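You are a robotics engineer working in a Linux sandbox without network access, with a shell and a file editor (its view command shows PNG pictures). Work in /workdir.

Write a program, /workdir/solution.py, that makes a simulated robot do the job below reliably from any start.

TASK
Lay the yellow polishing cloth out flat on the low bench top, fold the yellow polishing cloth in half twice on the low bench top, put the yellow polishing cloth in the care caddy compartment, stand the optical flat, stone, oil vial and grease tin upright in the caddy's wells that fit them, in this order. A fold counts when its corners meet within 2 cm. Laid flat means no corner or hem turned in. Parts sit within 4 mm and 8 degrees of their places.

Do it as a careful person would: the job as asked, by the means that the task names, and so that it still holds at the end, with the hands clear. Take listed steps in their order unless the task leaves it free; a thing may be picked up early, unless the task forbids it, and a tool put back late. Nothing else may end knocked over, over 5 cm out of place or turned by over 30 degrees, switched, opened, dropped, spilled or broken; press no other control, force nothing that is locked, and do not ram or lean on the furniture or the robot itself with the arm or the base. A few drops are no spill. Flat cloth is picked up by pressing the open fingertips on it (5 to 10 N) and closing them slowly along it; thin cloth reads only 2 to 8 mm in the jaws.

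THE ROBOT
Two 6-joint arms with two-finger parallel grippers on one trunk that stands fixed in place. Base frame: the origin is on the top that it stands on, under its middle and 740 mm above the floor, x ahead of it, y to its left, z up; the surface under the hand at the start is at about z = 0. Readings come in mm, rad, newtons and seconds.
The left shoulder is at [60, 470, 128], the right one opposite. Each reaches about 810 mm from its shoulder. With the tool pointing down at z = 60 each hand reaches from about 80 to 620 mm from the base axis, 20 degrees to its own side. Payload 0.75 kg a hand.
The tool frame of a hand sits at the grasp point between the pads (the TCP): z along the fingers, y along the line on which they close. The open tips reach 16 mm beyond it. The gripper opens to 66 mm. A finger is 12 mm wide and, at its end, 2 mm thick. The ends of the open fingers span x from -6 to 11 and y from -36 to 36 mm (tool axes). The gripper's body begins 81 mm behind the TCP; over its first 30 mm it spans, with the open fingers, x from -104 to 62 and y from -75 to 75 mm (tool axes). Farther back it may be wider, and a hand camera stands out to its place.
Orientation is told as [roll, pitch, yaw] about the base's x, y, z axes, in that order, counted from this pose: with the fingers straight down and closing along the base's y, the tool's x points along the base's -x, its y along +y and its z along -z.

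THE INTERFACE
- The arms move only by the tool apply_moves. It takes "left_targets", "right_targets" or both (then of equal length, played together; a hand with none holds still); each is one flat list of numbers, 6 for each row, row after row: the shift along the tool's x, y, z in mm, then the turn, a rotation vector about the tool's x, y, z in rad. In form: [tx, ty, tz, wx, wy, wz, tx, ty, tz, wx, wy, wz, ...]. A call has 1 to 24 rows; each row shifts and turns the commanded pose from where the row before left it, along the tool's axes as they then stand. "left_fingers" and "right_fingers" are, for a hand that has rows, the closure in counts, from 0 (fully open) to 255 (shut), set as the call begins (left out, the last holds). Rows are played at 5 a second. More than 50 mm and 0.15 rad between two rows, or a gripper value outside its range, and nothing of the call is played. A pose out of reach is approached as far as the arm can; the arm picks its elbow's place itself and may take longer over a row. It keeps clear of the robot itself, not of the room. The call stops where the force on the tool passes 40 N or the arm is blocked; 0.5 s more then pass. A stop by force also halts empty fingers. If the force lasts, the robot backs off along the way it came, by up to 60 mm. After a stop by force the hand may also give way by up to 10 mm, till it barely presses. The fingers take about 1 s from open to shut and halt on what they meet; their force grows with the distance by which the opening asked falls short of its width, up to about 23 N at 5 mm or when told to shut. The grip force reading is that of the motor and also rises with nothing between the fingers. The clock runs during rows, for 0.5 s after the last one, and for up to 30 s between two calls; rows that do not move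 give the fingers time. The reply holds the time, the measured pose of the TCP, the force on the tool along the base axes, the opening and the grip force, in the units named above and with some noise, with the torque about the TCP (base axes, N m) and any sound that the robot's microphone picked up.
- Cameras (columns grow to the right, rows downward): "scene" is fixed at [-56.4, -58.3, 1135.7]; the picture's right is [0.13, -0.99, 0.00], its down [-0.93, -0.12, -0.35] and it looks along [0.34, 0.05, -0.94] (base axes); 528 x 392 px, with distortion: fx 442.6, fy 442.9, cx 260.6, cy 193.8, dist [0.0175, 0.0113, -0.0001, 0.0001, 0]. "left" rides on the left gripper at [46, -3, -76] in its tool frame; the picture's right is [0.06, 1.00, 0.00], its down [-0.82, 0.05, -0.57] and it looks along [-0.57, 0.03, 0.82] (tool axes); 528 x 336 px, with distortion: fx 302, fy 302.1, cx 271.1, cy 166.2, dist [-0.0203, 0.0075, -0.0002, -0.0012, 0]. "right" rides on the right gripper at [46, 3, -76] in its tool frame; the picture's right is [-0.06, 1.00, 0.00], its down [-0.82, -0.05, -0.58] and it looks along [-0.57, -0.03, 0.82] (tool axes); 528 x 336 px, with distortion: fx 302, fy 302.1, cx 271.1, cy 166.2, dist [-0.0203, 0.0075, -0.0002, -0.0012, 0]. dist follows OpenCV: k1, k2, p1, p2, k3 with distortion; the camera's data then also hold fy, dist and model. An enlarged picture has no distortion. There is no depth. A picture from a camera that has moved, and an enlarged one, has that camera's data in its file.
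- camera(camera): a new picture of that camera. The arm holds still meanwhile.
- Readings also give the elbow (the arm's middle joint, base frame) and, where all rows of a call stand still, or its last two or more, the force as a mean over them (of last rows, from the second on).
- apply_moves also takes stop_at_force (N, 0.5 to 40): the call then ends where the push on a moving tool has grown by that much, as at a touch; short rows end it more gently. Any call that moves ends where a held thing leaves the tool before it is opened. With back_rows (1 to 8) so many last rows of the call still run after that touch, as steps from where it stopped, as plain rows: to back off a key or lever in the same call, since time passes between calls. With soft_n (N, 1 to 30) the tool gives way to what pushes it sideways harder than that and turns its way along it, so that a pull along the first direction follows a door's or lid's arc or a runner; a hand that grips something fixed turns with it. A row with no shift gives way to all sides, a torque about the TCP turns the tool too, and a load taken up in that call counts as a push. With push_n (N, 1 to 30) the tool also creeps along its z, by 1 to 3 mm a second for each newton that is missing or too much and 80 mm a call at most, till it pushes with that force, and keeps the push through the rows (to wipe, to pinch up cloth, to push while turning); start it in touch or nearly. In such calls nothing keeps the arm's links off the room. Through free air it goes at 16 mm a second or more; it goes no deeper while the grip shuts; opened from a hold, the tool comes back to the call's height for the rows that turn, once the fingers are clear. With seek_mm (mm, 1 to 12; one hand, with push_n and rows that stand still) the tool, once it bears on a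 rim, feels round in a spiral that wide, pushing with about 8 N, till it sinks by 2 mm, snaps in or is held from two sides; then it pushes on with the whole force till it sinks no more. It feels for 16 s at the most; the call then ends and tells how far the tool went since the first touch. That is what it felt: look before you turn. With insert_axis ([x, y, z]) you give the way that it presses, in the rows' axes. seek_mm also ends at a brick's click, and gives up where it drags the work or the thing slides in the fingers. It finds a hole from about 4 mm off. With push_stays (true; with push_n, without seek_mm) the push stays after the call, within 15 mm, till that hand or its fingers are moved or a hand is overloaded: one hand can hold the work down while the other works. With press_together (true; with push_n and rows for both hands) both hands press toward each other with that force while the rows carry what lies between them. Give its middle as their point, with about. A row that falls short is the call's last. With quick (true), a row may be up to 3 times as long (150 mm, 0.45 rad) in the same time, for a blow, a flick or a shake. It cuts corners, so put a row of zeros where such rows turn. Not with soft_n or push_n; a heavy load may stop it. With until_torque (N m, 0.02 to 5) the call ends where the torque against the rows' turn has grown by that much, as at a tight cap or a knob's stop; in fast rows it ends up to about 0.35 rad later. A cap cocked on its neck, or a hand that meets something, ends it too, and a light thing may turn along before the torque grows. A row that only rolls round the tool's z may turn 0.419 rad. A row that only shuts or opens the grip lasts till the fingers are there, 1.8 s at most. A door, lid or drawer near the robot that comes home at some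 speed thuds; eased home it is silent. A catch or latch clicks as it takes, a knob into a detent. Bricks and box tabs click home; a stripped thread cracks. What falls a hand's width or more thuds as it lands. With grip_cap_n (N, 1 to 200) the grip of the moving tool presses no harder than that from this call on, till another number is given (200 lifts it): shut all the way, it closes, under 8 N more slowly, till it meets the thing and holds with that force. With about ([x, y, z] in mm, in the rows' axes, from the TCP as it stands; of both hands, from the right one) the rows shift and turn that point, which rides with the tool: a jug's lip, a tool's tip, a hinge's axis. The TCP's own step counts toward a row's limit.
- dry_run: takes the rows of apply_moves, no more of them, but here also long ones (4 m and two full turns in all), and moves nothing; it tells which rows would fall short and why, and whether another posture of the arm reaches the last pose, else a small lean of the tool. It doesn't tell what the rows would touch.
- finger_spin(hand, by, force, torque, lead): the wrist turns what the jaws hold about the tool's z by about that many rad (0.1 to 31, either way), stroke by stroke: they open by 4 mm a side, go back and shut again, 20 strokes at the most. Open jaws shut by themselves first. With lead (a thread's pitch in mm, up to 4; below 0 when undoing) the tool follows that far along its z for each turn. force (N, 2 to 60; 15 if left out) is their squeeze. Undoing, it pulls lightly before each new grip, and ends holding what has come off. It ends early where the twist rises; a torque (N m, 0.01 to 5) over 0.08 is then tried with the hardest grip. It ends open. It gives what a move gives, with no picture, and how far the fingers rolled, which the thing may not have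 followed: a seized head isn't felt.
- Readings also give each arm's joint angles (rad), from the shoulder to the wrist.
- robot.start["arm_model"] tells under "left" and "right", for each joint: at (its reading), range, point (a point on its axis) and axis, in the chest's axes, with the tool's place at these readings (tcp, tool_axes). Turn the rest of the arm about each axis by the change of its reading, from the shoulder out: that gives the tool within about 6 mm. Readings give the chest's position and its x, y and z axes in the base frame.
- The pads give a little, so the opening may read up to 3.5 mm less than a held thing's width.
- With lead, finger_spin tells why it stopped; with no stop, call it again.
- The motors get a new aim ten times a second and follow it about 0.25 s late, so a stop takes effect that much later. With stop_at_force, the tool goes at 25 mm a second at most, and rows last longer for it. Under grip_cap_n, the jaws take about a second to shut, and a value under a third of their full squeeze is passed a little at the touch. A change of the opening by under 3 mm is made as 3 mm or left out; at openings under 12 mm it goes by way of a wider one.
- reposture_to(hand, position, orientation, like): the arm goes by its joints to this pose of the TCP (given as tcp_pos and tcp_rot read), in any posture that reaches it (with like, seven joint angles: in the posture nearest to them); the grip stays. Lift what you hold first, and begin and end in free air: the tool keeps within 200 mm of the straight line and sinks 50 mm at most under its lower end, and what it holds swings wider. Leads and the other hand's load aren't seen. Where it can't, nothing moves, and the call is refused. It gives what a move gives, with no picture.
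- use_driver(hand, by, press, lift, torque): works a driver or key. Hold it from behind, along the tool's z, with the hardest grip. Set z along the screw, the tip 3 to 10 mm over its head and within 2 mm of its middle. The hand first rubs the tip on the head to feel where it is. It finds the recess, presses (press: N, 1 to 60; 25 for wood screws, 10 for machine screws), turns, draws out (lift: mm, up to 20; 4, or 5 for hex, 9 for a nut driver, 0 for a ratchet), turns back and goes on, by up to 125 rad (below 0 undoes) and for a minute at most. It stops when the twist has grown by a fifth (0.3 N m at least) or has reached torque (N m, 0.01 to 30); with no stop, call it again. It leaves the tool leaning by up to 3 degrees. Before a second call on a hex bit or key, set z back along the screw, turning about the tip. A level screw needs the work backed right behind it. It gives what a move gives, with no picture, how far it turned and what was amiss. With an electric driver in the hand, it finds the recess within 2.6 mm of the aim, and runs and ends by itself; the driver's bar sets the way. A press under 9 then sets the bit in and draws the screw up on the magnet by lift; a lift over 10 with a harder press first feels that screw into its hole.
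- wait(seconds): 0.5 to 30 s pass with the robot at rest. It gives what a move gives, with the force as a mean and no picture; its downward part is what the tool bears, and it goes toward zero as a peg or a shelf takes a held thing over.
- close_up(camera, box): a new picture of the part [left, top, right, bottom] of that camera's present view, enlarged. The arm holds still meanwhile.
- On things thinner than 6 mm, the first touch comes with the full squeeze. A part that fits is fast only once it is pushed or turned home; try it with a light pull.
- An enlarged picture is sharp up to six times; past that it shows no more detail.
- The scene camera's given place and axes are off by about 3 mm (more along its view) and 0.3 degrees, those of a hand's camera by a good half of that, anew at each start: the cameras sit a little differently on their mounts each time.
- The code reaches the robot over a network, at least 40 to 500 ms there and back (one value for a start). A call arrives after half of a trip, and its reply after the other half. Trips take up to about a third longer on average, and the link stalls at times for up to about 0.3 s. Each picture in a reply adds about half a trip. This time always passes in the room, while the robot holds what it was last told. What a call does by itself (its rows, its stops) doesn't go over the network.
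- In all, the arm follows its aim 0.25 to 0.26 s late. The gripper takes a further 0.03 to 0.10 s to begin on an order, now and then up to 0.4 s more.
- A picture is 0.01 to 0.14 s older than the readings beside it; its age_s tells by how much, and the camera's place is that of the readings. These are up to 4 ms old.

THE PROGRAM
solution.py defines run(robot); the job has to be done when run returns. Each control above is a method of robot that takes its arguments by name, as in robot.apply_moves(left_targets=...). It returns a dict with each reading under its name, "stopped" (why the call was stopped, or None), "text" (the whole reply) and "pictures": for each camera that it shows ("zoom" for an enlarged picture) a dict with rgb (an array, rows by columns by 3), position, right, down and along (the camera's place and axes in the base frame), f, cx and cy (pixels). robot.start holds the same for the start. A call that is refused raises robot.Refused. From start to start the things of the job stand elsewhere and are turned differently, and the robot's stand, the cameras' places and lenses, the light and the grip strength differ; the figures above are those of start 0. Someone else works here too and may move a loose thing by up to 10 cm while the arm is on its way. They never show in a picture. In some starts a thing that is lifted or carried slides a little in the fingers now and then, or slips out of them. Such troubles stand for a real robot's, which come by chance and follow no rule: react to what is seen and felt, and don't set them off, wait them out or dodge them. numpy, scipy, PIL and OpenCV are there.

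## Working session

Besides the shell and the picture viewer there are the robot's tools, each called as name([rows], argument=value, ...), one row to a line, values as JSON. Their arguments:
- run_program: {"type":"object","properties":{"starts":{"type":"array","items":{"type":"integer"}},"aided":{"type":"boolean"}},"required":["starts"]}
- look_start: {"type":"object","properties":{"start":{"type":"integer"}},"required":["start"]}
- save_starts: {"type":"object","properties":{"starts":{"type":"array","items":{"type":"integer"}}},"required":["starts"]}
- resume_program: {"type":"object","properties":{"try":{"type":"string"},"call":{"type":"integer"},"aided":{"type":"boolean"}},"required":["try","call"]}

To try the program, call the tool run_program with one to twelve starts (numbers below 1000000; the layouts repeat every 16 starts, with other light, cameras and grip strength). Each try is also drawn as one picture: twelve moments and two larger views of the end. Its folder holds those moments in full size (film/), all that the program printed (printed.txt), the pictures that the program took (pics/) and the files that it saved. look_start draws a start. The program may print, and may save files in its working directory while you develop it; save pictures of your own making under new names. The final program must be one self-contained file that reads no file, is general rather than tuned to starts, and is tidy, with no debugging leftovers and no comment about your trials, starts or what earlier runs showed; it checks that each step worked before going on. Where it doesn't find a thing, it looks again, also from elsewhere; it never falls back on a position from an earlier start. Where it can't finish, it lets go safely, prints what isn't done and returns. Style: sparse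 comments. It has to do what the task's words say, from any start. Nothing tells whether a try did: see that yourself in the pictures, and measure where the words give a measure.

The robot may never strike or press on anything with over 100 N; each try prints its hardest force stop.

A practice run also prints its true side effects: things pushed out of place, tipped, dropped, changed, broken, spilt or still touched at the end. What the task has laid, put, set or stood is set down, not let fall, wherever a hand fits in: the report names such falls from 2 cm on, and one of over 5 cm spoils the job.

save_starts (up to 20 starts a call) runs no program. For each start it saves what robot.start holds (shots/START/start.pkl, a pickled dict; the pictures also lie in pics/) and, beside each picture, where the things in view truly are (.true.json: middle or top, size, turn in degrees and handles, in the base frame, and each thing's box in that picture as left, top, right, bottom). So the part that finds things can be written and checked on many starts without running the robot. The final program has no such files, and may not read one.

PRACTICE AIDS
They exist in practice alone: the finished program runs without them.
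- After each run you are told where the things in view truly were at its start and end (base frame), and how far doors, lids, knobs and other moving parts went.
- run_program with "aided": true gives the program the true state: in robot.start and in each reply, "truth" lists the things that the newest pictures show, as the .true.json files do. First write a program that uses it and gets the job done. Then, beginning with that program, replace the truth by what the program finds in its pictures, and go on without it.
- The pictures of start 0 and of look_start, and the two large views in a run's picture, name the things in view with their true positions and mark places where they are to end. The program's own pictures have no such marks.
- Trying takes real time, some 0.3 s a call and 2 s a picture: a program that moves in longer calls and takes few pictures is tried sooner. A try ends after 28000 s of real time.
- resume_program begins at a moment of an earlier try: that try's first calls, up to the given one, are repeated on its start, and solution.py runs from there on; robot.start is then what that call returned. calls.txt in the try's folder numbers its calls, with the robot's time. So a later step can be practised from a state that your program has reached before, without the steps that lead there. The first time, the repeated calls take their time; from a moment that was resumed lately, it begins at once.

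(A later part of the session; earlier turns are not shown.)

run_program(starts=[44,45,46,47,48,49,50,51,52,53,54,55], aided=true)

```text
start 44: the program ran to its end; ended at 905 s after 554 calls; force stops 0; side effects: none; picture: runs/084_start44/film.png
truly, at the start (base frame, mm): yellow polishing cloth middle [536.0, 315.0, 21.0], its own corners [[582.0, 315.0, 1.0], [539.0, 408.0, 1.0], [586.0, 314.0, 78.0], [463.0, 174.0, 1.0]], 22% lying open; low bench top top [280.0, -200.0, 0.0], turned 90.0 degrees; care caddy compartment top [452.0, -345.0, 5.0], turned 11.0 degrees; wooden care caddy middle [445.0, -310.0, 11.0], turned 11.0 degrees; round optical flat middle [390.0, 338.0, 22.0], turned -69.0 degrees; red deburring stone middle [284.0, 301.0, 35.0], turned 160.0 degrees; small oil vial middle [398.0, 272.0, 14.0], turned -76.0 degrees; small grease tin middle [293.0, 377.0, 36.0], turned 104.0 degrees; grey care kit board middle [300.0, 350.0, 9.0], turned 104.0 degrees
truly, at the end (base frame, mm): yellow polishing cloth middle [463.0, -338.0, 11.0], its own corners [[373.0, -277.0, 9.0], [375.0, -286.0, 6.0], [370.0, -288.0, 8.0], [372.0, -279.0, 8.0]], 25% lying open; low bench top top [280.0, -200.0, 0.0], turned 90.0 degrees; care caddy compartment top [451.0, -342.0, 5.0], turned 11.0 degrees; wooden care caddy middle [445.0, -308.0, 11.0], turned 11.0 degrees; round optical flat middle [341.0, -211.0, 21.0], turned 145.0 degrees; red deburring stone middle [403.0, -200.0, 22.0], turned -169.0 degrees; small oil vial middle [455.0, -190.0, 41.0], turned 97.0 degrees; small grease tin middle [511.0, -181.0, 23.0], turned 25.0 degrees
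Done.

start 45: the program ran to its end; ended at 1683 s after 969 calls; force stops 1, the hardest at 43 N; side effects: none; picture: runs/084_start45/film.png
truly, at the start (base frame, mm): yellow polishing cloth middle [487.0, 368.0, 18.0], its own corners [[530.0, 388.0, 1.0], [440.0, 444.0, 1.0], [528.0, 427.0, 6.0], [465.0, 230.0, 1.0]], 22% lying open; low bench top top [230.0, -200.0, 0.0], turned 90.0 degrees; care caddy compartment top [374.0, -143.0, 5.0], turned -127.0 degrees; wooden care caddy middle [402.0, -163.0, 11.0], turned -127.0 degrees; round optical flat middle [306.0, 417.0, 22.0], turned 101.0 degrees; red deburring stone middle [194.0, 228.0, 9.0], turned 41.0 degrees; small oil vial middle [338.0, 328.0, 14.0], turned -78.0 degrees; small grease tin middle [213.0, 377.0, 36.0], turned 155.0 degrees; grey care kit board middle [253.0, 295.0, 9.0], turned 101.0 degrees
truly, at the end (base frame, mm): yellow polishing cloth middle [386.0, -148.0, 11.0], its own corners [[391.0, -47.0, 12.0], [398.0, -68.0, 13.0], [379.0, -39.0, 9.0], [382.0, -39.0, 6.0]], 26% lying open; low bench top top [230.0, -200.0, 0.0], turned 90.0 degrees; care caddy compartment top [377.0, -145.0, 5.0], turned -128.0 degrees; wooden care caddy middle [405.0, -166.0, 11.0], turned -128.0 degrees; round optical flat middle [547.0, -169.0, 21.0], turned -107.0 degrees; red deburring stone middle [508.0, -219.0, 22.0], turned 52.0 degrees; small oil vial middle [476.0, -261.0, 41.0], turned 64.0 degrees; small grease tin middle [440.0, -307.0, 23.0], turned 73.0 degrees
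Done.

start 46: the program ran to its end; ended at 1451 s after 764 calls; force stops 0; side effects: none; picture: runs/084_start46/film.png
truly, at the start (base frame, mm): yellow polishing cloth middle [510.0, 432.0, 19.0], its own corners [[554.0, 440.0, 1.0], [471.0, 527.0, 1.0], [574.0, 477.0, 1.0], [492.0, 295.0, 1.0]], 21% lying open; low bench top top [230.0, -200.0, 0.0], turned 90.0 degrees; care caddy compartment top [348.0, -220.0, 5.0], turned -33.0 degrees; wooden care caddy middle [367.0, -191.0, 11.0], turned -33.0 degrees; round optical flat middle [320.0, 498.0, 22.0], turned 98.0 degrees; red deburring stone middle [282.0, 308.0, 35.0], turned -95.0 degrees; small oil vial middle [341.0, 416.0, 14.0], turned 97.0 degrees; small grease tin middle [218.0, 475.0, 36.0], turned -42.0 degrees; grey care kit board middle [252.0, 386.0, 9.0], turned 99.0 degrees
truly, at the end (base frame, mm): yellow polishing cloth middle [515.0, -45.0, 13.0], its own corners [[538.0, 60.0, 2.0], [543.0, -184.0, 1.0], [529.0, -187.0, 70.0], [567.0, 94.0, 12.0]], 26% lying open; low bench top top [230.0, -200.0, 0.0], turned 90.0 degrees; care caddy compartment top [354.0, -495.0, 5.0], turned -33.0 degrees; wooden care caddy middle [372.0, -465.0, 11.0], turned -33.0 degrees; round optical flat middle [320.0, 498.0, 22.0], turned 98.0 degrees; red deburring stone middle [282.0, 308.0, 35.0], turned -95.0 degrees; small oil vial middle [341.0, 416.0, 14.0], turned 97.0 degrees; small grease tin middle [218.0, 475.0, 36.0], turned -42.0 degrees; grey care kit board middle [252.0, 386.0, 9.0], turned 99.0 degrees
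time up

start 47: the program ran to its end; ended at 1452 s after 684 calls; force stops 0; side effects: none; picture: runs/084_start47/film.png
truly, at the start (base frame, mm): yellow polishing cloth middle [471.0, 363.0, 21.0], its own corners [[527.0, 377.0, 1.0], [456.0, 460.0, 1.0], [549.0, 370.0, 1.0], [431.0, 242.0, 1.0]], 22% lying open; low bench top top [230.0, -150.0, 0.0], turned 90.0 degrees; care caddy compartment top [361.0, -55.0, 5.0], turned -134.0 degrees; wooden care caddy middle [386.0, -79.0, 11.0], turned -134.0 degrees; round optical flat middle [224.0, 499.0, 34.0], turned 51.0 degrees; red deburring stone middle [260.0, 285.0, 35.0], turned 176.0 degrees; small oil vial middle [327.0, 460.0, 14.0], turned 82.0 degrees; small grease tin middle [313.0, 383.0, 18.0], turned -98.0 degrees; grey care kit board middle [230.0, 388.0, 9.0], turned 86.0 degrees
truly, at the end (base frame, mm): yellow polishing cloth middle [285.0, -71.0, 11.0], its own corners [[394.0, -130.0, 3.0], [399.0, -54.0, 8.0], [330.0, 43.0, 1.0], [332.0, 15.0, 3.0]], 33% lying open; low bench top top [230.0, -150.0, 0.0], turned 90.0 degrees; care caddy compartment top [366.0, -430.0, 5.0], turned -135.0 degrees; wooden care caddy middle [391.0, -454.0, 11.0], turned -135.0 degrees; round optical flat middle [224.0, 499.0, 34.0], turned 51.0 degrees; red deburring stone middle [260.0, 285.0, 35.0], turned 176.0 degrees; small oil vial middle [327.0, 460.0, 14.0], turned 82.0 degrees; small grease tin middle [313.0, 383.0, 18.0], turned -98.0 degrees; grey care kit board middle [230.0, 388.0, 9.0], turned 86.0 degrees
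time up

start 48: the program ran to its end; ended at 1020 s after 627 calls; force stops 0; side effects: none; picture: runs/084_start48/film.png
truly, at the start (base frame, mm): yellow polishing cloth middle [420.0, 336.0, 20.0], its own corners [[476.0, 338.0, 1.0], [420.0, 444.0, 16.0], [404.0, 343.0, 84.0], [357.0, 239.0, 1.0]], 24% lying open; low bench top top [230.0, -200.0, 0.0], turned 90.0 degrees; care caddy compartment top [417.0, -125.0, 5.0], turned 161.0 degrees; wooden care caddy middle [405.0, -158.0, 11.0], turned 161.0 degrees; round optical flat middle [302.0, 496.0, 34.0], turned -50.0 degrees; red deburring stone middle [232.0, 338.0, 35.0], turned 44.0 degrees; small oil vial middle [245.0, 252.0, 54.0], turned 174.0 degrees; small grease tin middle [267.0, 402.0, 36.0], turned 88.0 degrees; grey care kit board middle [266.0, 375.0, 9.0], turned 88.0 degrees
truly, at the end (base frame, mm): yellow polishing cloth middle [432.0, -128.0, 10.0], its own corners [[386.0, -32.0, 9.0], [391.0, -33.0, 6.0], [393.0, -29.0, 10.0], [388.0, -32.0, 10.0]], 26% lying open; low bench top top [230.0, -200.0, 0.0], turned 90.0 degrees; care caddy compartment top [421.0, -125.0, 5.0], turned 161.0 degrees; wooden care caddy middle [410.0, -158.0, 11.0], turned 161.0 degrees; round optical flat middle [453.0, -291.0, 21.0], turned 156.0 degrees; red deburring stone middle [394.0, -272.0, 22.0], turned -19.0 degrees; small oil vial middle [344.0, -256.0, 41.0], turned 81.0 degrees; small grease tin middle [291.0, -237.0, 23.0], turned -51.0 degrees; grey care kit board middle [266.0, 375.0, 9.0], turned 88.0 degrees
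Done.

start 49: the program ran to its end; ended at 1507 s after 790 calls; force stops 0; side effects: none; picture: runs/084_start49/film.png
truly, at the start (base frame, mm): yellow polishing cloth middle [495.0, 391.0, 22.0], its own corners [[538.0, 412.0, 1.0], [456.0, 480.0, 1.0], [553.0, 392.0, 1.0], [508.0, 238.0, 1.0]], 21% lying open; low bench top top [230.0, -200.0, 0.0], turned 90.0 degrees; care caddy compartment top [440.0, -223.0, 5.0], turned 6.0 degrees; wooden care caddy middle [436.0, -189.0, 11.0], turned 6.0 degrees; round optical flat middle [223.0, 482.0, 34.0], turned -4.0 degrees; red deburring stone middle [230.0, 322.0, 35.0], turned -124.0 degrees; small oil vial middle [331.0, 261.0, 14.0], turned -89.0 degrees; small grease tin middle [342.0, 400.0, 18.0], turned -89.0 degrees; grey care kit board middle [256.0, 375.0, 9.0], turned 89.0 degrees
truly, at the end (base frame, mm): yellow polishing cloth middle [293.0, 50.0, 5.0], its own corners [[356.0, 128.0, 1.0], [362.0, 127.0, 5.0], [370.0, 131.0, 7.0], [377.0, 110.0, 5.0]], 27% lying open; low bench top top [230.0, -200.0, 0.0], turned 90.0 degrees; care caddy compartment top [414.0, -463.0, 5.0], turned 7.0 degrees; wooden care caddy middle [410.0, -428.0, 11.0], turned 7.0 degrees; round optical flat middle [223.0, 482.0, 34.0], turned -4.0 degrees; red deburring stone middle [230.0, 322.0, 35.0], turned -124.0 degrees; small oil vial middle [331.0, 261.0, 14.0], turned -89.0 degrees; small grease tin middle [342.0, 400.0, 18.0], turned -89.0 degrees; grey care kit board middle [256.0, 375.0, 9.0], turned 89.0 degrees
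time up

start 50: the program ran to its end; ended at 946 s after 557 calls; force stops 0; side effects: none; picture: runs/084_start50/film.png
truly, at the start (base frame, mm): yellow polishing cloth middle [489.0, 368.0, 22.0], its own corners [[537.0, 363.0, 1.0], [501.0, 458.0, 1.0], [549.0, 340.0, 11.0], [413.0, 237.0, 1.0]], 22% lying open; low bench top top [230.0, -200.0, 0.0], turned 90.0 degrees; care caddy compartment top [429.0, -220.0, 5.0], turned 142.0 degrees; wooden care caddy middle [408.0, -248.0, 11.0], turned 142.0 degrees; round optical flat middle [235.0, 467.0, 34.0], turned -59.0 degrees; red deburring stone middle [230.0, 386.0, 35.0], turned 106.0 degrees; small oil vial middle [335.0, 214.0, 14.0], turned -165.0 degrees; small grease tin middle [298.0, 402.0, 36.0], turned 79.0 degrees; grey care kit board middle [265.0, 370.0, 9.0], turned 100.0 degrees
truly, at the end (base frame, mm): yellow polishing cloth middle [438.0, -218.0, 9.0], its own corners [[413.0, -114.0, 8.0], [419.0, -112.0, 7.0], [423.0, -112.0, 6.0], [423.0, -115.0, 11.0]], 26% lying open; low bench top top [230.0, -200.0, 0.0], turned 90.0 degrees; care caddy compartment top [434.0, -219.0, 5.0], turned 143.0 degrees; wooden care caddy middle [413.0, -247.0, 11.0], turned 143.0 degrees; round optical flat middle [414.0, -386.0, 21.0], turned 159.0 degrees; red deburring stone middle [362.0, -347.0, 22.0], turned -37.0 degrees; small oil vial middle [322.0, -317.0, 41.0], turned -26.0 degrees; small grease tin middle [276.0, -283.0, 23.0], turned -147.0 degrees; grey care kit board middle [265.0, 371.0, 9.0], turned 100.0 degrees
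Done.

start 51: the program ran to its end; ended at 1516 s after 832 calls; force stops 0; side effects: none; picture: runs/084_start51/film.png
truly, at the start (base frame, mm): yellow polishing cloth middle [539.0, 371.0, 20.0], its own corners [[598.0, 403.0, 3.0], [514.0, 431.0, 1.0], [492.0, 428.0, 34.0], [562.0, 249.0, 1.0]], 24% lying open; low bench top top [280.0, -200.0, 0.0], turned 90.0 degrees; care caddy compartment top [460.0, -242.0, 5.0], turned 10.0 degrees; wooden care caddy middle [454.0, -208.0, 11.0], turned 10.0 degrees; round optical flat middle [344.0, 466.0, 34.0], turned 7.0 degrees; red deburring stone middle [331.0, 397.0, 35.0], turned 177.0 degrees; small oil vial middle [162.0, 305.0, 14.0], turned 67.0 degrees; small grease tin middle [323.0, 237.0, 18.0], turned -112.0 degrees; grey care kit board middle [288.0, 359.0, 9.0], turned 68.0 degrees
truly, at the end (base frame, mm): yellow polishing cloth middle [511.0, -61.0, 11.0], its own corners [[572.0, -5.0, 2.0], [538.0, -245.0, 29.0], [409.0, -41.0, 1.0], [517.0, 150.0, 9.0]], 39% lying open; low bench top top [280.0, -200.0, 0.0], turned 90.0 degrees; care caddy compartment top [408.0, -489.0, 5.0], turned 10.0 degrees; wooden care caddy middle [402.0, -455.0, 11.0], turned 10.0 degrees; round optical flat middle [344.0, 466.0, 34.0], turned 7.0 degrees; red deburring stone middle [331.0, 397.0, 35.0], turned 177.0 degrees; small oil vial middle [162.0, 305.0, 14.0], turned 67.0 degrees; small grease tin middle [323.0, 237.0, 18.0], turned -112.0 degrees; grey care kit board middle [288.0, 359.0, 9.0], turned 68.0 degrees
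time up

start 52: the program ran to its end; ended at 1555 s after 797 calls; force stops 0; side effects: none; picture: runs/084_start52/film.png
truly, at the start (base frame, mm): yellow polishing cloth middle [447.0, 386.0, 19.0], its own corners [[493.0, 380.0, 1.0], [451.0, 470.0, 1.0], [510.0, 340.0, 1.0], [386.0, 249.0, 1.0]], 22% lying open; low bench top top [180.0, -150.0, 0.0], turned 90.0 degrees; care caddy compartment top [344.0, -243.0, 5.0], turned -13.0 degrees; wooden care caddy middle [352.0, -209.0, 11.0], turned -13.0 degrees; round optical flat middle [231.0, 529.0, 22.0], turned -2.0 degrees; red deburring stone middle [124.0, 329.0, 17.0], turned 177.0 degrees; small oil vial middle [206.0, 187.0, 14.0], turned 173.0 degrees; small grease tin middle [226.0, 366.0, 36.0], turned 158.0 degrees; grey care kit board middle [194.0, 357.0, 9.0], turned 81.0 degrees
truly, at the end (base frame, mm): yellow polishing cloth middle [463.0, -78.0, 5.0], its own corners [[455.0, -284.0, 2.0], [262.0, -36.0, 1.0], [522.0, 128.0, 1.0], [477.0, -148.0, 1.0]], 75% lying open; low bench top top [180.0, -150.0, 0.0], turned 90.0 degrees; care caddy compartment top [371.0, -558.0, 5.0], turned -13.0 degrees; wooden care caddy middle [379.0, -524.0, 11.0], turned -13.0 degrees; round optical flat middle [231.0, 529.0, 22.0], turned -2.0 degrees; red deburring stone middle [124.0, 329.0, 17.0], turned 177.0 degrees; small oil vial middle [206.0, 187.0, 14.0], turned 173.0 degrees; small grease tin middle [226.0, 366.0, 36.0], turned 158.0 degrees; grey care kit board middle [194.0, 357.0, 9.0], turned 81.0 degrees
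time up

start 53: the program ran to its end; ended at 1496 s after 795 calls; force stops 0; side effects: none; picture: runs/084_start53/film.png
truly, at the start (base frame, mm): yellow polishing cloth middle [487.0, 410.0, 19.0], its own corners [[534.0, 422.0, 1.0], [481.0, 524.0, 1.0], [548.0, 389.0, 8.0], [447.0, 286.0, 1.0]], 21% lying open; low bench top top [230.0, -200.0, 0.0], turned 90.0 degrees; care caddy compartment top [359.0, -232.0, 5.0], turned -152.0 degrees; wooden care caddy middle [375.0, -263.0, 11.0], turned -152.0 degrees; round optical flat middle [297.0, 409.0, 25.0], turned 175.0 degrees; red deburring stone middle [246.0, 251.0, 9.0], turned 9.0 degrees; small oil vial middle [178.0, 306.0, 54.0], turned 43.0 degrees; small grease tin middle [205.0, 390.0, 36.0], turned 99.0 degrees; grey care kit board middle [218.0, 356.0, 9.0], turned 70.0 degrees
truly, at the end (base frame, mm): yellow polishing cloth middle [327.0, -55.0, 2.0], its own corners [[168.0, -212.0, 4.0], [174.0, 96.0, 9.0], [481.0, 96.0, 11.0], [471.0, -199.0, 18.0]], 98% lying open; low bench top top [230.0, -200.0, 0.0], turned 90.0 degrees; care caddy compartment top [351.0, -437.0, 5.0], turned -150.0 degrees; wooden care caddy middle [369.0, -467.0, 11.0], turned -150.0 degrees; round optical flat middle [297.0, 409.0, 25.0], turned 175.0 degrees; red deburring stone middle [246.0, 251.0, 9.0], turned 9.0 degrees; small oil vial middle [178.0, 306.0, 54.0], turned 43.0 degrees; small grease tin middle [205.0, 390.0, 36.0], turned 99.0 degrees; grey care kit board middle [218.0, 356.0, 9.0], turned 70.0 degrees
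time up

start 54: the program ran to its end; ended at 1468 s after 684 calls; force stops 0; side effects: none; picture: runs/084_start54/film.png
truly, at the start (base frame, mm): yellow polishing cloth middle [459.0, 325.0, 19.0], its own corners [[507.0, 325.0, 1.0], [454.0, 419.0, 1.0], [518.0, 327.0, 14.0], [424.0, 189.0, 1.0]], 21% lying open; low bench top top [230.0, -200.0, 0.0], turned 90.0 degrees; care caddy compartment top [388.0, -300.0, 5.0], turned -84.0 degrees; wooden care caddy middle [423.0, -296.0, 11.0], turned -84.0 degrees; round optical flat middle [293.0, 235.0, 34.0], turned 90.0 degrees; red deburring stone middle [229.0, 221.0, 35.0], turned -28.0 degrees; small oil vial middle [217.0, 145.0, 14.0], turned -70.0 degrees; small grease tin middle [269.0, 310.0, 36.0], turned 144.0 degrees; grey care kit board middle [251.0, 276.0, 9.0], turned 110.0 degrees
truly, at the end (base frame, mm): yellow polishing cloth middle [322.0, -84.0, 2.0], its own corners [[170.0, 79.0, 1.0], [163.0, -231.0, 6.0], [443.0, -246.0, 1.0], [447.0, 69.0, 1.0]], 94% lying open; low bench top top [230.0, -200.0, 0.0], turned 90.0 degrees; care caddy compartment top [367.0, -511.0, 5.0], turned -83.0 degrees; wooden care caddy middle [402.0, -507.0, 11.0], turned -83.0 degrees; round optical flat middle [293.0, 235.0, 34.0], turned 90.0 degrees; red deburring stone middle [229.0, 221.0, 35.0], turned -28.0 degrees; small oil vial middle [217.0, 145.0, 14.0], turned -70.0 degrees; small grease tin middle [269.0, 310.0, 36.0], turned 144.0 degrees
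time up

start 55: the program ran to its end; ended at 1474 s after 760 calls; force stops 0; side effects: none; picture: runs/084_start55/film.png
truly, at the start (base frame, mm): yellow polishing cloth middle [481.0, 404.0, 17.0], its own corners [[524.0, 398.0, 1.0], [473.0, 495.0, 1.0], [560.0, 425.0, 12.0], [405.0, 276.0, 1.0]], 22% lying open; low bench top top [230.0, -150.0, 0.0], turned 90.0 degrees; care caddy compartment top [348.0, -211.0, 5.0], turned -69.0 degrees; wooden care caddy middle [381.0, -198.0, 11.0], turned -69.0 degrees; round optical flat middle [273.0, 523.0, 34.0], turned 160.0 degrees; red deburring stone middle [248.0, 340.0, 29.0], turned 69.0 degrees; small oil vial middle [398.0, 316.0, 14.0], turned -96.0 degrees; small grease tin middle [389.0, 512.0, 18.0], turned 95.0 degrees; grey care kit board middle [304.0, 427.0, 9.0], turned 89.0 degrees
truly, at the end (base frame, mm): yellow polishing cloth middle [322.0, -46.0, 2.0], its own corners [[480.0, -202.0, 1.0], [183.0, -203.0, 1.0], [163.0, 111.0, 3.0], [473.0, 98.0, 1.0]], 99% lying open; low bench top top [230.0, -150.0, 0.0], turned 90.0 degrees; care caddy compartment top [345.0, -443.0, 5.0], turned -68.0 degrees; wooden care caddy middle [378.0, -430.0, 11.0], turned -68.0 degrees; round optical flat middle [273.0, 523.0, 34.0], turned 160.0 degrees; red deburring stone middle [248.0, 340.0, 29.0], turned 69.0 degrees; small oil vial middle [388.0, 278.0, 14.0], turned -97.0 degrees; small grease tin middle [389.0, 512.0, 18.0], turned 95.0 degrees; grey care kit board middle [304.0, 427.0, 9.0], turned 89.0 degrees
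time up
```

```bash
cd /workdir; cat dev/steps.sh; bash dev/steps.sh 084; for s in runs/084_start*; do echo $s; grep -hE '^ (FOLD|STRIP|FOLDED|STOWED)|^DONE|^FAILED|Error|Failed' $s/log.txt | cut -c1-210; done
```

```text
#!/bin/bash
for d in $(ls -d /workdir/runs/$1_start* | sort -V); do echo -n "${d##*start}: "; cat $d/log.txt | awk '/^c[0-9][0-9] area/{printf "%.2f ", $3/97969} /^ pair.*True/{printf "S "} /^ lift/{printf "L"} /caught/{printf "c%s ", $2} /hand over/{printf "H "} /pinch.* 0\.0\)/{printf "p0 "} /STOP/{printf "STOP "} /^ smooth/{printf "sm "} /^ comb/{printf "comb%s ", $2} /^ turn over/{printf "TURN%s ", $3} /tauten/{printf "t "} /^ FOLD /{printf "FOLD "} /^ STRIP/{printf "s%s ", $4} /^ FOLDED/{printf "[%s/%s] ", $4, $6} /^ STOWED/{printf "{%s/%s t=%s} ", $4, $6, $NF} /inside/{printf "in%d ", $2} /^DONE/{printf "%s@%d ", $2, $4} /^FAILED/{printf "F "}'; echo; done
44: 0.21 Lc1.9 H c1.9 0.56 S 0.94 sm 0.98 t 1.00 FOLD s3.7 [3.1/13.4] {13.2/11.2 t=440.6} in15 cloth@440 STOP flat@593 stone@689 vial@785 tin@878 
45: 0.21 Lc1.7 H c5.9 0.49 S 0.97 comb2 0.97 t 0.99 FOLD s2.1 [25.2/25.2] 0.27 Lc2.2 H c2.2 H c2.5 0.34 Lc1.4 H c0.0 c1.7 0.50 S 0.95 sm 0.98 t 0.98 FOLD s3.6 [20.9/19.4] 0.26 Lc1.7 H c3.4 0.57 S 0.79 S 0.99 t 0.99 t 0.97 FOLD s2.9 [16.2/35.7] {15.4/34.7 t=1199.9} in12 cloth@1199 flat@1296 STOP stone@1451 vial@1546 tin@1647 
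46: 0.21 Lc1.6 H c2.0 0.54 S 0.96 sm 0.98 t 0.99 FOLD s2.9 [15.7/14.4] 0.27 S 0.47 S 0.80 S p0 0.82 S 0.94 sm 0.99 t 0.98 FOLD s1.8 [21.2/19.7] 0.26 S 0.23 Lc2.7 H c8.2 H c2.0 0.49 S 0.81 S 0.97 sm 0.98 comb3 0.98 t 0.99 t 0.98 FOLD s2.6 [21.8/19.7] 0.26 Lc2.0 H c2.3 H c2.0 0.27 Lc1.2 H c2.0 H c2.3 0.26 
47: 0.19 Lc1.8 H c1.8 0.34 Lc1.8 0.70 S 0.96 sm 0.97 comb1 0.97 TURN1 0.60 0.60 S 0.57 S 0.93 S 0.87 S 0.94 sm 0.95 comb3 0.95 TURN3 0.59 0.59 Lc1.8 0.47 S 0.48 S 0.50 S 0.47 Lc1.8 0.52 S 0.67 S 0.98 t 0.95 FOLD s4.7 [23.0/23.3] 0.26 LSTOP 0.25 S 0.31 
48: 0.25 Lc1.3 0.46 S 0.73 S 0.92 sm 0.92 comb2 0.92 TURN2 0.55 0.55 S 0.98 sm 1.00 t 0.99 FOLD s3.3 [12.1/13.0] {11.7/8.5 t=589.9} in11 cloth@589 flat@675 stone@807 vial@895 tin@985 
49: 0.22 Lc2.0 0.40 S STOP 0.17 Lc2.1 H c1.8 0.38 S 0.76 S 0.79 S p0 0.82 S 0.91 sm 0.94 S 0.99 comb2 1.00 t 0.99 t 0.99 FOLD s4.5 [24.4/24.7] 0.25 Lc2.4 H c0.8 0.49 S 0.85 S 0.97 sm 0.99 t 1.00 t 0.99 FOLD s4.0 [25.6/24.8] 0.26 Lc2.4 H c1.3 0.50 S 0.76 S 0.99 t 1.00 t 0.99 FOLD s11.3 [22.7/27.7] 0.26 
50: 0.22 Lc0.0 c5.5 H c1.1 0.49 S 0.72 S 0.99 t 0.98 FOLD s2.2 [17.4/15.0] {12.6/10.2 t=487.3} in21 cloth@487 flat@587 stone@721 vial@818 tin@915 
51: 0.26 Lc1.7 H c2.0 0.34 Lc2.0 H c1.7 0.44 S 0.99 t 0.99 FOLD s5.2 [19.2/23.4] 0.26 Lc1.7 H c2.4 H c1.7 0.52 S 0.98 sm 0.99 t 0.96 FOLD s2.9 [25.7/22.7] 0.26 Lp0 STOP 0.26 S 0.20 S 0.20 Lc0.0 c1.7 H c2.7 0.49 S 0.77 S 0.87 sm 0.90 comb2 0.90 S 0.95 sm 0.97 t 1.00 t 0.99 FOLD s2.6 [30.7/28.2] 0.27 Lc2.0 H c1.4 H c2.0 0.27 Lc2.0 0.38 
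52: 0.22 Lc1.2 0.45 S 0.69 S 0.77 S 0.85 S 0.96 t 0.96 FOLD s2.4 [13.2/18.4] {19.2/18.1 t=557.6} 0.25 Lc1.9 H c1.8 H c1.9 H c1.9 0.40 S 0.63 S 0.91 sm 0.95 comb3 0.96 TURN3 0.58 0.58 S 0.99 t 1.01 t 0.99 FOLD s43.3 0.49 S 0.46 S 0.48 S 0.49 Lc1.9 H c2.5 H c2.5 0.27 Lc2.3 H c1.6 H c0.0 c1.9 0.76 
53: 0.20 Lc2.0 H c1.6 0.34 Lc1.4 H c1.8 0.52 S 0.90 S 0.89 S 0.98 sm 1.00 t 0.97 FOLD s2.3 [24.0/27.3] 0.26 Lc2.2 H c1.8 H c0.0 c1.3 0.49 S 0.61 S 0.91 S 0.98 sm 0.98 t 0.99 FOLD s3.0 [19.1/19.2] 0.26 Lc3.2 0.51 S 0.91 S 0.90 S p0 0.90 S 0.83 Lc1.8 H c2.0 0.48 S 0.84 S 0.98 
54: 0.20 Lc1.6 H c1.8 0.43 S 0.75 S 0.91 sm 0.91 S 0.90 sm 0.92 S 0.89 sm 0.92 S 0.89 S 0.91 sm 0.92 S 0.90 sm 0.93 S 0.90 sm 0.93 S 0.91 sm 0.93 S 0.94 sm 0.94 S 0.94 sm 0.94 S 0.94 sm 0.94 S 0.93 sm 0.94 S 0.93 
55: 0.21 Lc1.9 H c1.5 0.32 Lc1.9 H c0.0 c1.9 0.48 S 0.49 S 0.76 S 0.99 comb3 0.99 TURN3 0.59 0.59 S 0.98 sm 0.99 t 0.97 FOLD s8.9 [16.3/20.6] {25.0/23.3 t=829.5} 0.25 Lc1.9 H c0.0 c0.0 c6.3 0.51 S 0.74 S 0.96 sm 0.98 t 0.98 FOLD s5.2 [21.6/18.0] 0.26 Lc1.5 H c1.5 0.57 S 0.88 S 0.97 comb0 0.98 
runs/084_start44
 FOLD flat e 8.6 z [1. 1. 6. 1.] call 185
 STRIP 1 est 3.7 corner [144.   16.4]
 FOLDED 1 est 3.1 true 13.4 rel L4: (-12,-6,-2) (-11,3,0) (-3,-2,-1) [161. 166.] hidden 3.7 [[379, 121], [378, 118], [377, 119]] call 216 t 391.1
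 STOWED 1 est 13.2 true 11.2 rel L4: (-9,-1,-3) (-10,5,-1) (-2,1,-1) [162. 166.] hidden None [[334, -423], [340, -422], [337, -425], [336, -435]] call 241 t 440.6
DONE cloth 243 440.6
DONE flat 353 593.8
DONE stone 413 689.8
DONE vial 473 785.6
DONE tin 531 878.2
runs/084_start45
 FOLD flat e 7.2 z [1. 1. 1. 1.] call 193
 STRIP 1 est 2.1 corner [143.4  10.6]
 FOLDED 1 est 25.2 true 25.2 rel L4: (-15,10,-5) (-12,16,-3) (-14,21,-2) [166. 167.] hidden 21.3 [[374, 116], [373, 114], [372, 115], [358, 134]] call 224 t 375.3
 FOLD flat e 13.6 z [6. 1. 1. 1.] call 423
 STRIP 2 est 3.6 corner [145.3  15.2]
 FOLDED 2 est 20.9 true 19.4 rel L4: (-13,9,-5) (-6,15,-4) (-11,16,1) [160. 164.] hidden 12.5 [[379, 113], [378, 112], [372, 126], [366, 129]] call 454 t 805.8
 FOLD flat e 11.5 z [1. 2. 5. 1.] call 592
 STRIP 3 est 2.9 corner [144.4  17.8]
 FOLDED 3 est 16.2 true 35.7 rel L4: (-11,8,-2) (-7,14,1) (-14,-21,7) [165. 161.] hidden 7.3 [[381, 112], [380, 107], [373, 121], [372, 122]] call 624 t 1136.3
 STOWED 3 est 15.4 true 34.7 rel L4: (-2,12,-6) (-4,14,-3) (-8,-21,1) [160. 163.] hidden None [[370, -337], [361, -329], [356, -329]] call 665 t 1199.9
DONE cloth 667 1199.9
DONE flat 728 1296.5
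DONE stone 822 1451.9
DONE vial 883 1546.5
DONE tin 944 1647.0
runs/084_start46
 FOLD flat e 7.9 z [1. 1. 1. 2.] call 183
 STRIP 1 est 2.9 corner [142.  10.]
 FOLDED 1 est 15.7 true 14.4 rel L4: (-9,4,-5) (-11,8,-4) (-8,12,0) [167. 166.] hidden 18.5 [[376, 120], [375, 119], [375, 120], [366, 130], [365, 131]] call 214 t 364.7
 FOLD flat e 9.9 z [1. 5. 6. 3.] call 354
 STRIP 2 est 1.8 corner [144.1  14.9]
 FOLDED 2 est 21.2 true 19.7 rel L4: (-14,12,-6) (-10,17,-5) (-8,18,-3) [164. 163.] hidden 10.8 [[380, 109], [379, 106], [379, 107], [369, 125]] call 385 t 718.7
 FOLD flat e 10.1 z [4. 8. 1. 4.] call 593
 STRIP 3 est 2.6 corner [143.6  15.5]
 FOLDED 3 est 21.8 true 19.7 rel L4: (-13,12,-10) (-10,17,-7) (-6,12,-5) [164. 161.] hidden 5.4 [[382, 105], [381, 103], [368, 121]] call 624 t 1194.5
runs/084_start47
 FOLD flat e 12.0 z [ 9. 11.  1.  3.] call 606
 STRIP 1 est 4.7 corner [144.7  18.5]
 FOLDED 1 est 23.0 true 23.3 rel L4: (-14,13,-10) (-12,20,-3) (-9,18,-2) [165. 164.] hidden 10.2 [[384, 105], [384, 103], [374, 120], [371, 123]] call 638 t 1354.2
runs/084_start48
 FOLD flat e 9.8 z [2. 4. 1. 1.] call 277
 STRIP 1 est 3.3 corner [145.6  13.2]
 FOLDED 1 est 12.1 true 13.0 rel L4: (-13,0,-4) (-7,6,1) (-7,3,2) [162. 162.] hidden 12.3 [[374, 120], [374, 117], [373, 118], [366, 125], [365, 126]] call 308 t 549.4
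 STOWED 1 est 11.7 true 8.5 rel L4: (-4,0,-4) (-6,6,-1) (-5,3,0) [162. 166.] hidden None [[386, -325], [386, -325], [375, -328]] call 333 t 589.9
DONE cloth 335 589.9
DONE flat 394 675.5
DONE stone 481 807.6
DONE vial 541 895.7
DONE tin 602 985.8
runs/084_start49
 FOLD flat e 4.6 z [ 3. 15.  1.  1.] call 383
 STRIP 1 est 4.5 corner [151.8   6.2]
 FOLDED 1 est 24.4 true 24.7 rel L4: (-21,13,0) (-11,18,5) (-13,20,7) [162. 163.] hidden 30.5 [[377, 116], [375, 114], [375, 115], [364, 135], [363, 136]] call 415 t 793.7
 FOLD flat e 7.0 z [1. 4. 4. 1.] call 572
 STRIP 2 est 4.0 corner [146.9  14.3]
 FOLDED 2 est 25.6 true 24.8 rel L4: (-20,14,-5) (-16,19,-3) (-12,21,2) [166. 165.] hidden 22.7 [[376, 114], [375, 114], [364, 136], [363, 136]] call 603 t 1150.1
 FOLD flat e -1.5 z [1. 9. 1. 2.] call 754
 STRIP 3 est 11.3 corner [145.5   6. ]
 FOLDED 3 est 22.7 true 27.7 rel L4: (-21,18,-4) (-15,17,0) (-7,21,2) [167. 163.] hidden 24.8 [[381, 111], [380, 111], [373, 130], [373, 131], [372, 132]] call 786 t 1505.4
runs/084_start50
 FOLD flat e 14.4 z [ 1.  3. 10.  1.] call 210
 STRIP 1 est 2.2 corner [144.3  13.3]
 FOLDED 1 est 17.4 true 15.0 rel L4: (-11,-1,-5) (-8,7,-4) (-9,12,-2) [164. 164.] hidden 15.8 [[377, 118], [377, 115], [376, 116], [367, 128], [366, 129]] call 242 t 439.9
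 STOWED 1 est 12.6 true 10.2 rel L4: (3,2,-5) (1,4,-4) (-4,9,-3) [160. 165.] hidden None [[419, -379], [418, -378], [407, -380]] call 267 t 487.3
DONE cloth 269 487.3
DONE flat 330 587.5
DONE stone 412 721.7
DONE vial 472 818.2
DONE tin 533 915.6
runs/084_start51
 FOLD flat e 4.0 z [2. 1. 1. 6.] call 217
 STRIP 1 est 5.2 corner [141.9  14.9]
 FOLDED 1 est 19.2 true 23.4 rel L4: (-17,13,-9) (-15,18,-9) (-4,18,-5) [166. 163.] hidden 8.6 [[384, 107], [385, 104], [379, 121], [379, 122], [378, 122]] call 248 t 421.6
 FOLD flat e 18.9 z [1. 4. 6. 1.] call 382
 STRIP 2 est 2.9 corner [141.7  23.7]
 FOLDED 2 est 25.7 true 22.7 rel L4: (-21,6,-6) (-15,17,-3) (-6,0,-6) [170. 166.] hidden 8.5 [[382, 111], [381, 109], [380, 110], [364, 128], [363, 128]] call 414 t 720.3
 FOLD flat e 6.1 z [1. 1. 1. 9.] call 696
 STRIP 3 est 2.6 corner [140.8   5.3]
 FOLDED 3 est 30.7 true 28.2 rel L4: (-21,15,-12) (-16,22,-11) (-8,27,-10) [168. 170.] hidden 30.3 [[366, 114], [374, 110], [363, 137], [362, 138], [361, 138]] call 727 t 1324.3
runs/084_start52
 FOLD flat e 12.5 z [9. 1. 2. 3.] call 235
 STRIP 1 est 2.4 corner [141.8  20.6]
 FOLDED 1 est 13.2 true 18.4 rel L4: (-14,11,-5) (-7,17,-5) (-4,15,0) [162. 163.] hidden 0.0 [[383, 104], [380, 116], [379, 117]] call 266 t 510.5
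 STOWED 1 est 19.2 true 18.1 rel L4: (-6,16,-7) (-3,18,-6) (-2,16,0) [161. 164.] hidden None [[327, -479], [310, -479], [309, -480], [308, -480]] call 290 t 557.6
 FOLD flat e 11.0 z [3. 3. 2. 3.] call 542
 STRIP 2 est 43.3 corner [150.8  12.4]
runs/084_start53
 FOLD flat e 11.3 z [6. 1. 1. 1.] call 286
 STRIP 1 est 2.3 corner [145.1  16.4]
 FOLDED 1 est 24.0 true 27.3 rel L4: (-13,14,-5) (-6,20,-4) (-13,24,-1) [160. 167.] hidden 14.5 [[374, 106], [372, 121], [371, 122], [364, 127]] call 318 t 562.8
 FOLD flat e 7.0 z [7. 7. 2. 2.] call 523
 STRIP 2 est 3.0 corner [143.8  17.2]
 FOLDED 2 est 19.1 true 19.2 rel L4: (-14,8,-7) (-9,17,-3) (-6,3,-4) [164. 164.] hidden 6.2 [[384, 105], [383, 104], [373, 121]] call 554 t 1001.0
runs/084_start54
runs/084_start55
 FOLD flat e 7.0 z [1. 9. 2. 7.] call 388
 STRIP 1 est 8.9 corner [141.8  19.9]
 FOLDED 1 est 16.3 true 20.6 rel L4: (-14,11,-9) (-13,16,-3) (-5,14,-2) [164. 162.] hidden 8.5 [[384, 104], [383, 102], [378, 117], [377, 117]] call 419 t 787.2
 STOWED 1 est 25.0 true 23.3 rel L4: (-8,22,-10) (-8,20,-2) (-3,17,-2) [164. 167.] hidden None [[393, -363], [385, -351], [377, -345], [376, -345]] call 443 t 829.5
 FOLD flat e 14.9 z [ 5.  5. 12.  3.] call 609
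 STRIP 2 est 5.2 corner [143.1  18.3]
 FOLDED 2 est 21.6 true 18.0 rel L4: (-15,6,-14) (-10,15,-11) (-7,6,-11) [167. 166.] hidden 14.4 [[374, 117], [373, 113], [372, 113], [360, 129], [360, 130]] call 640 t 1216.9
```

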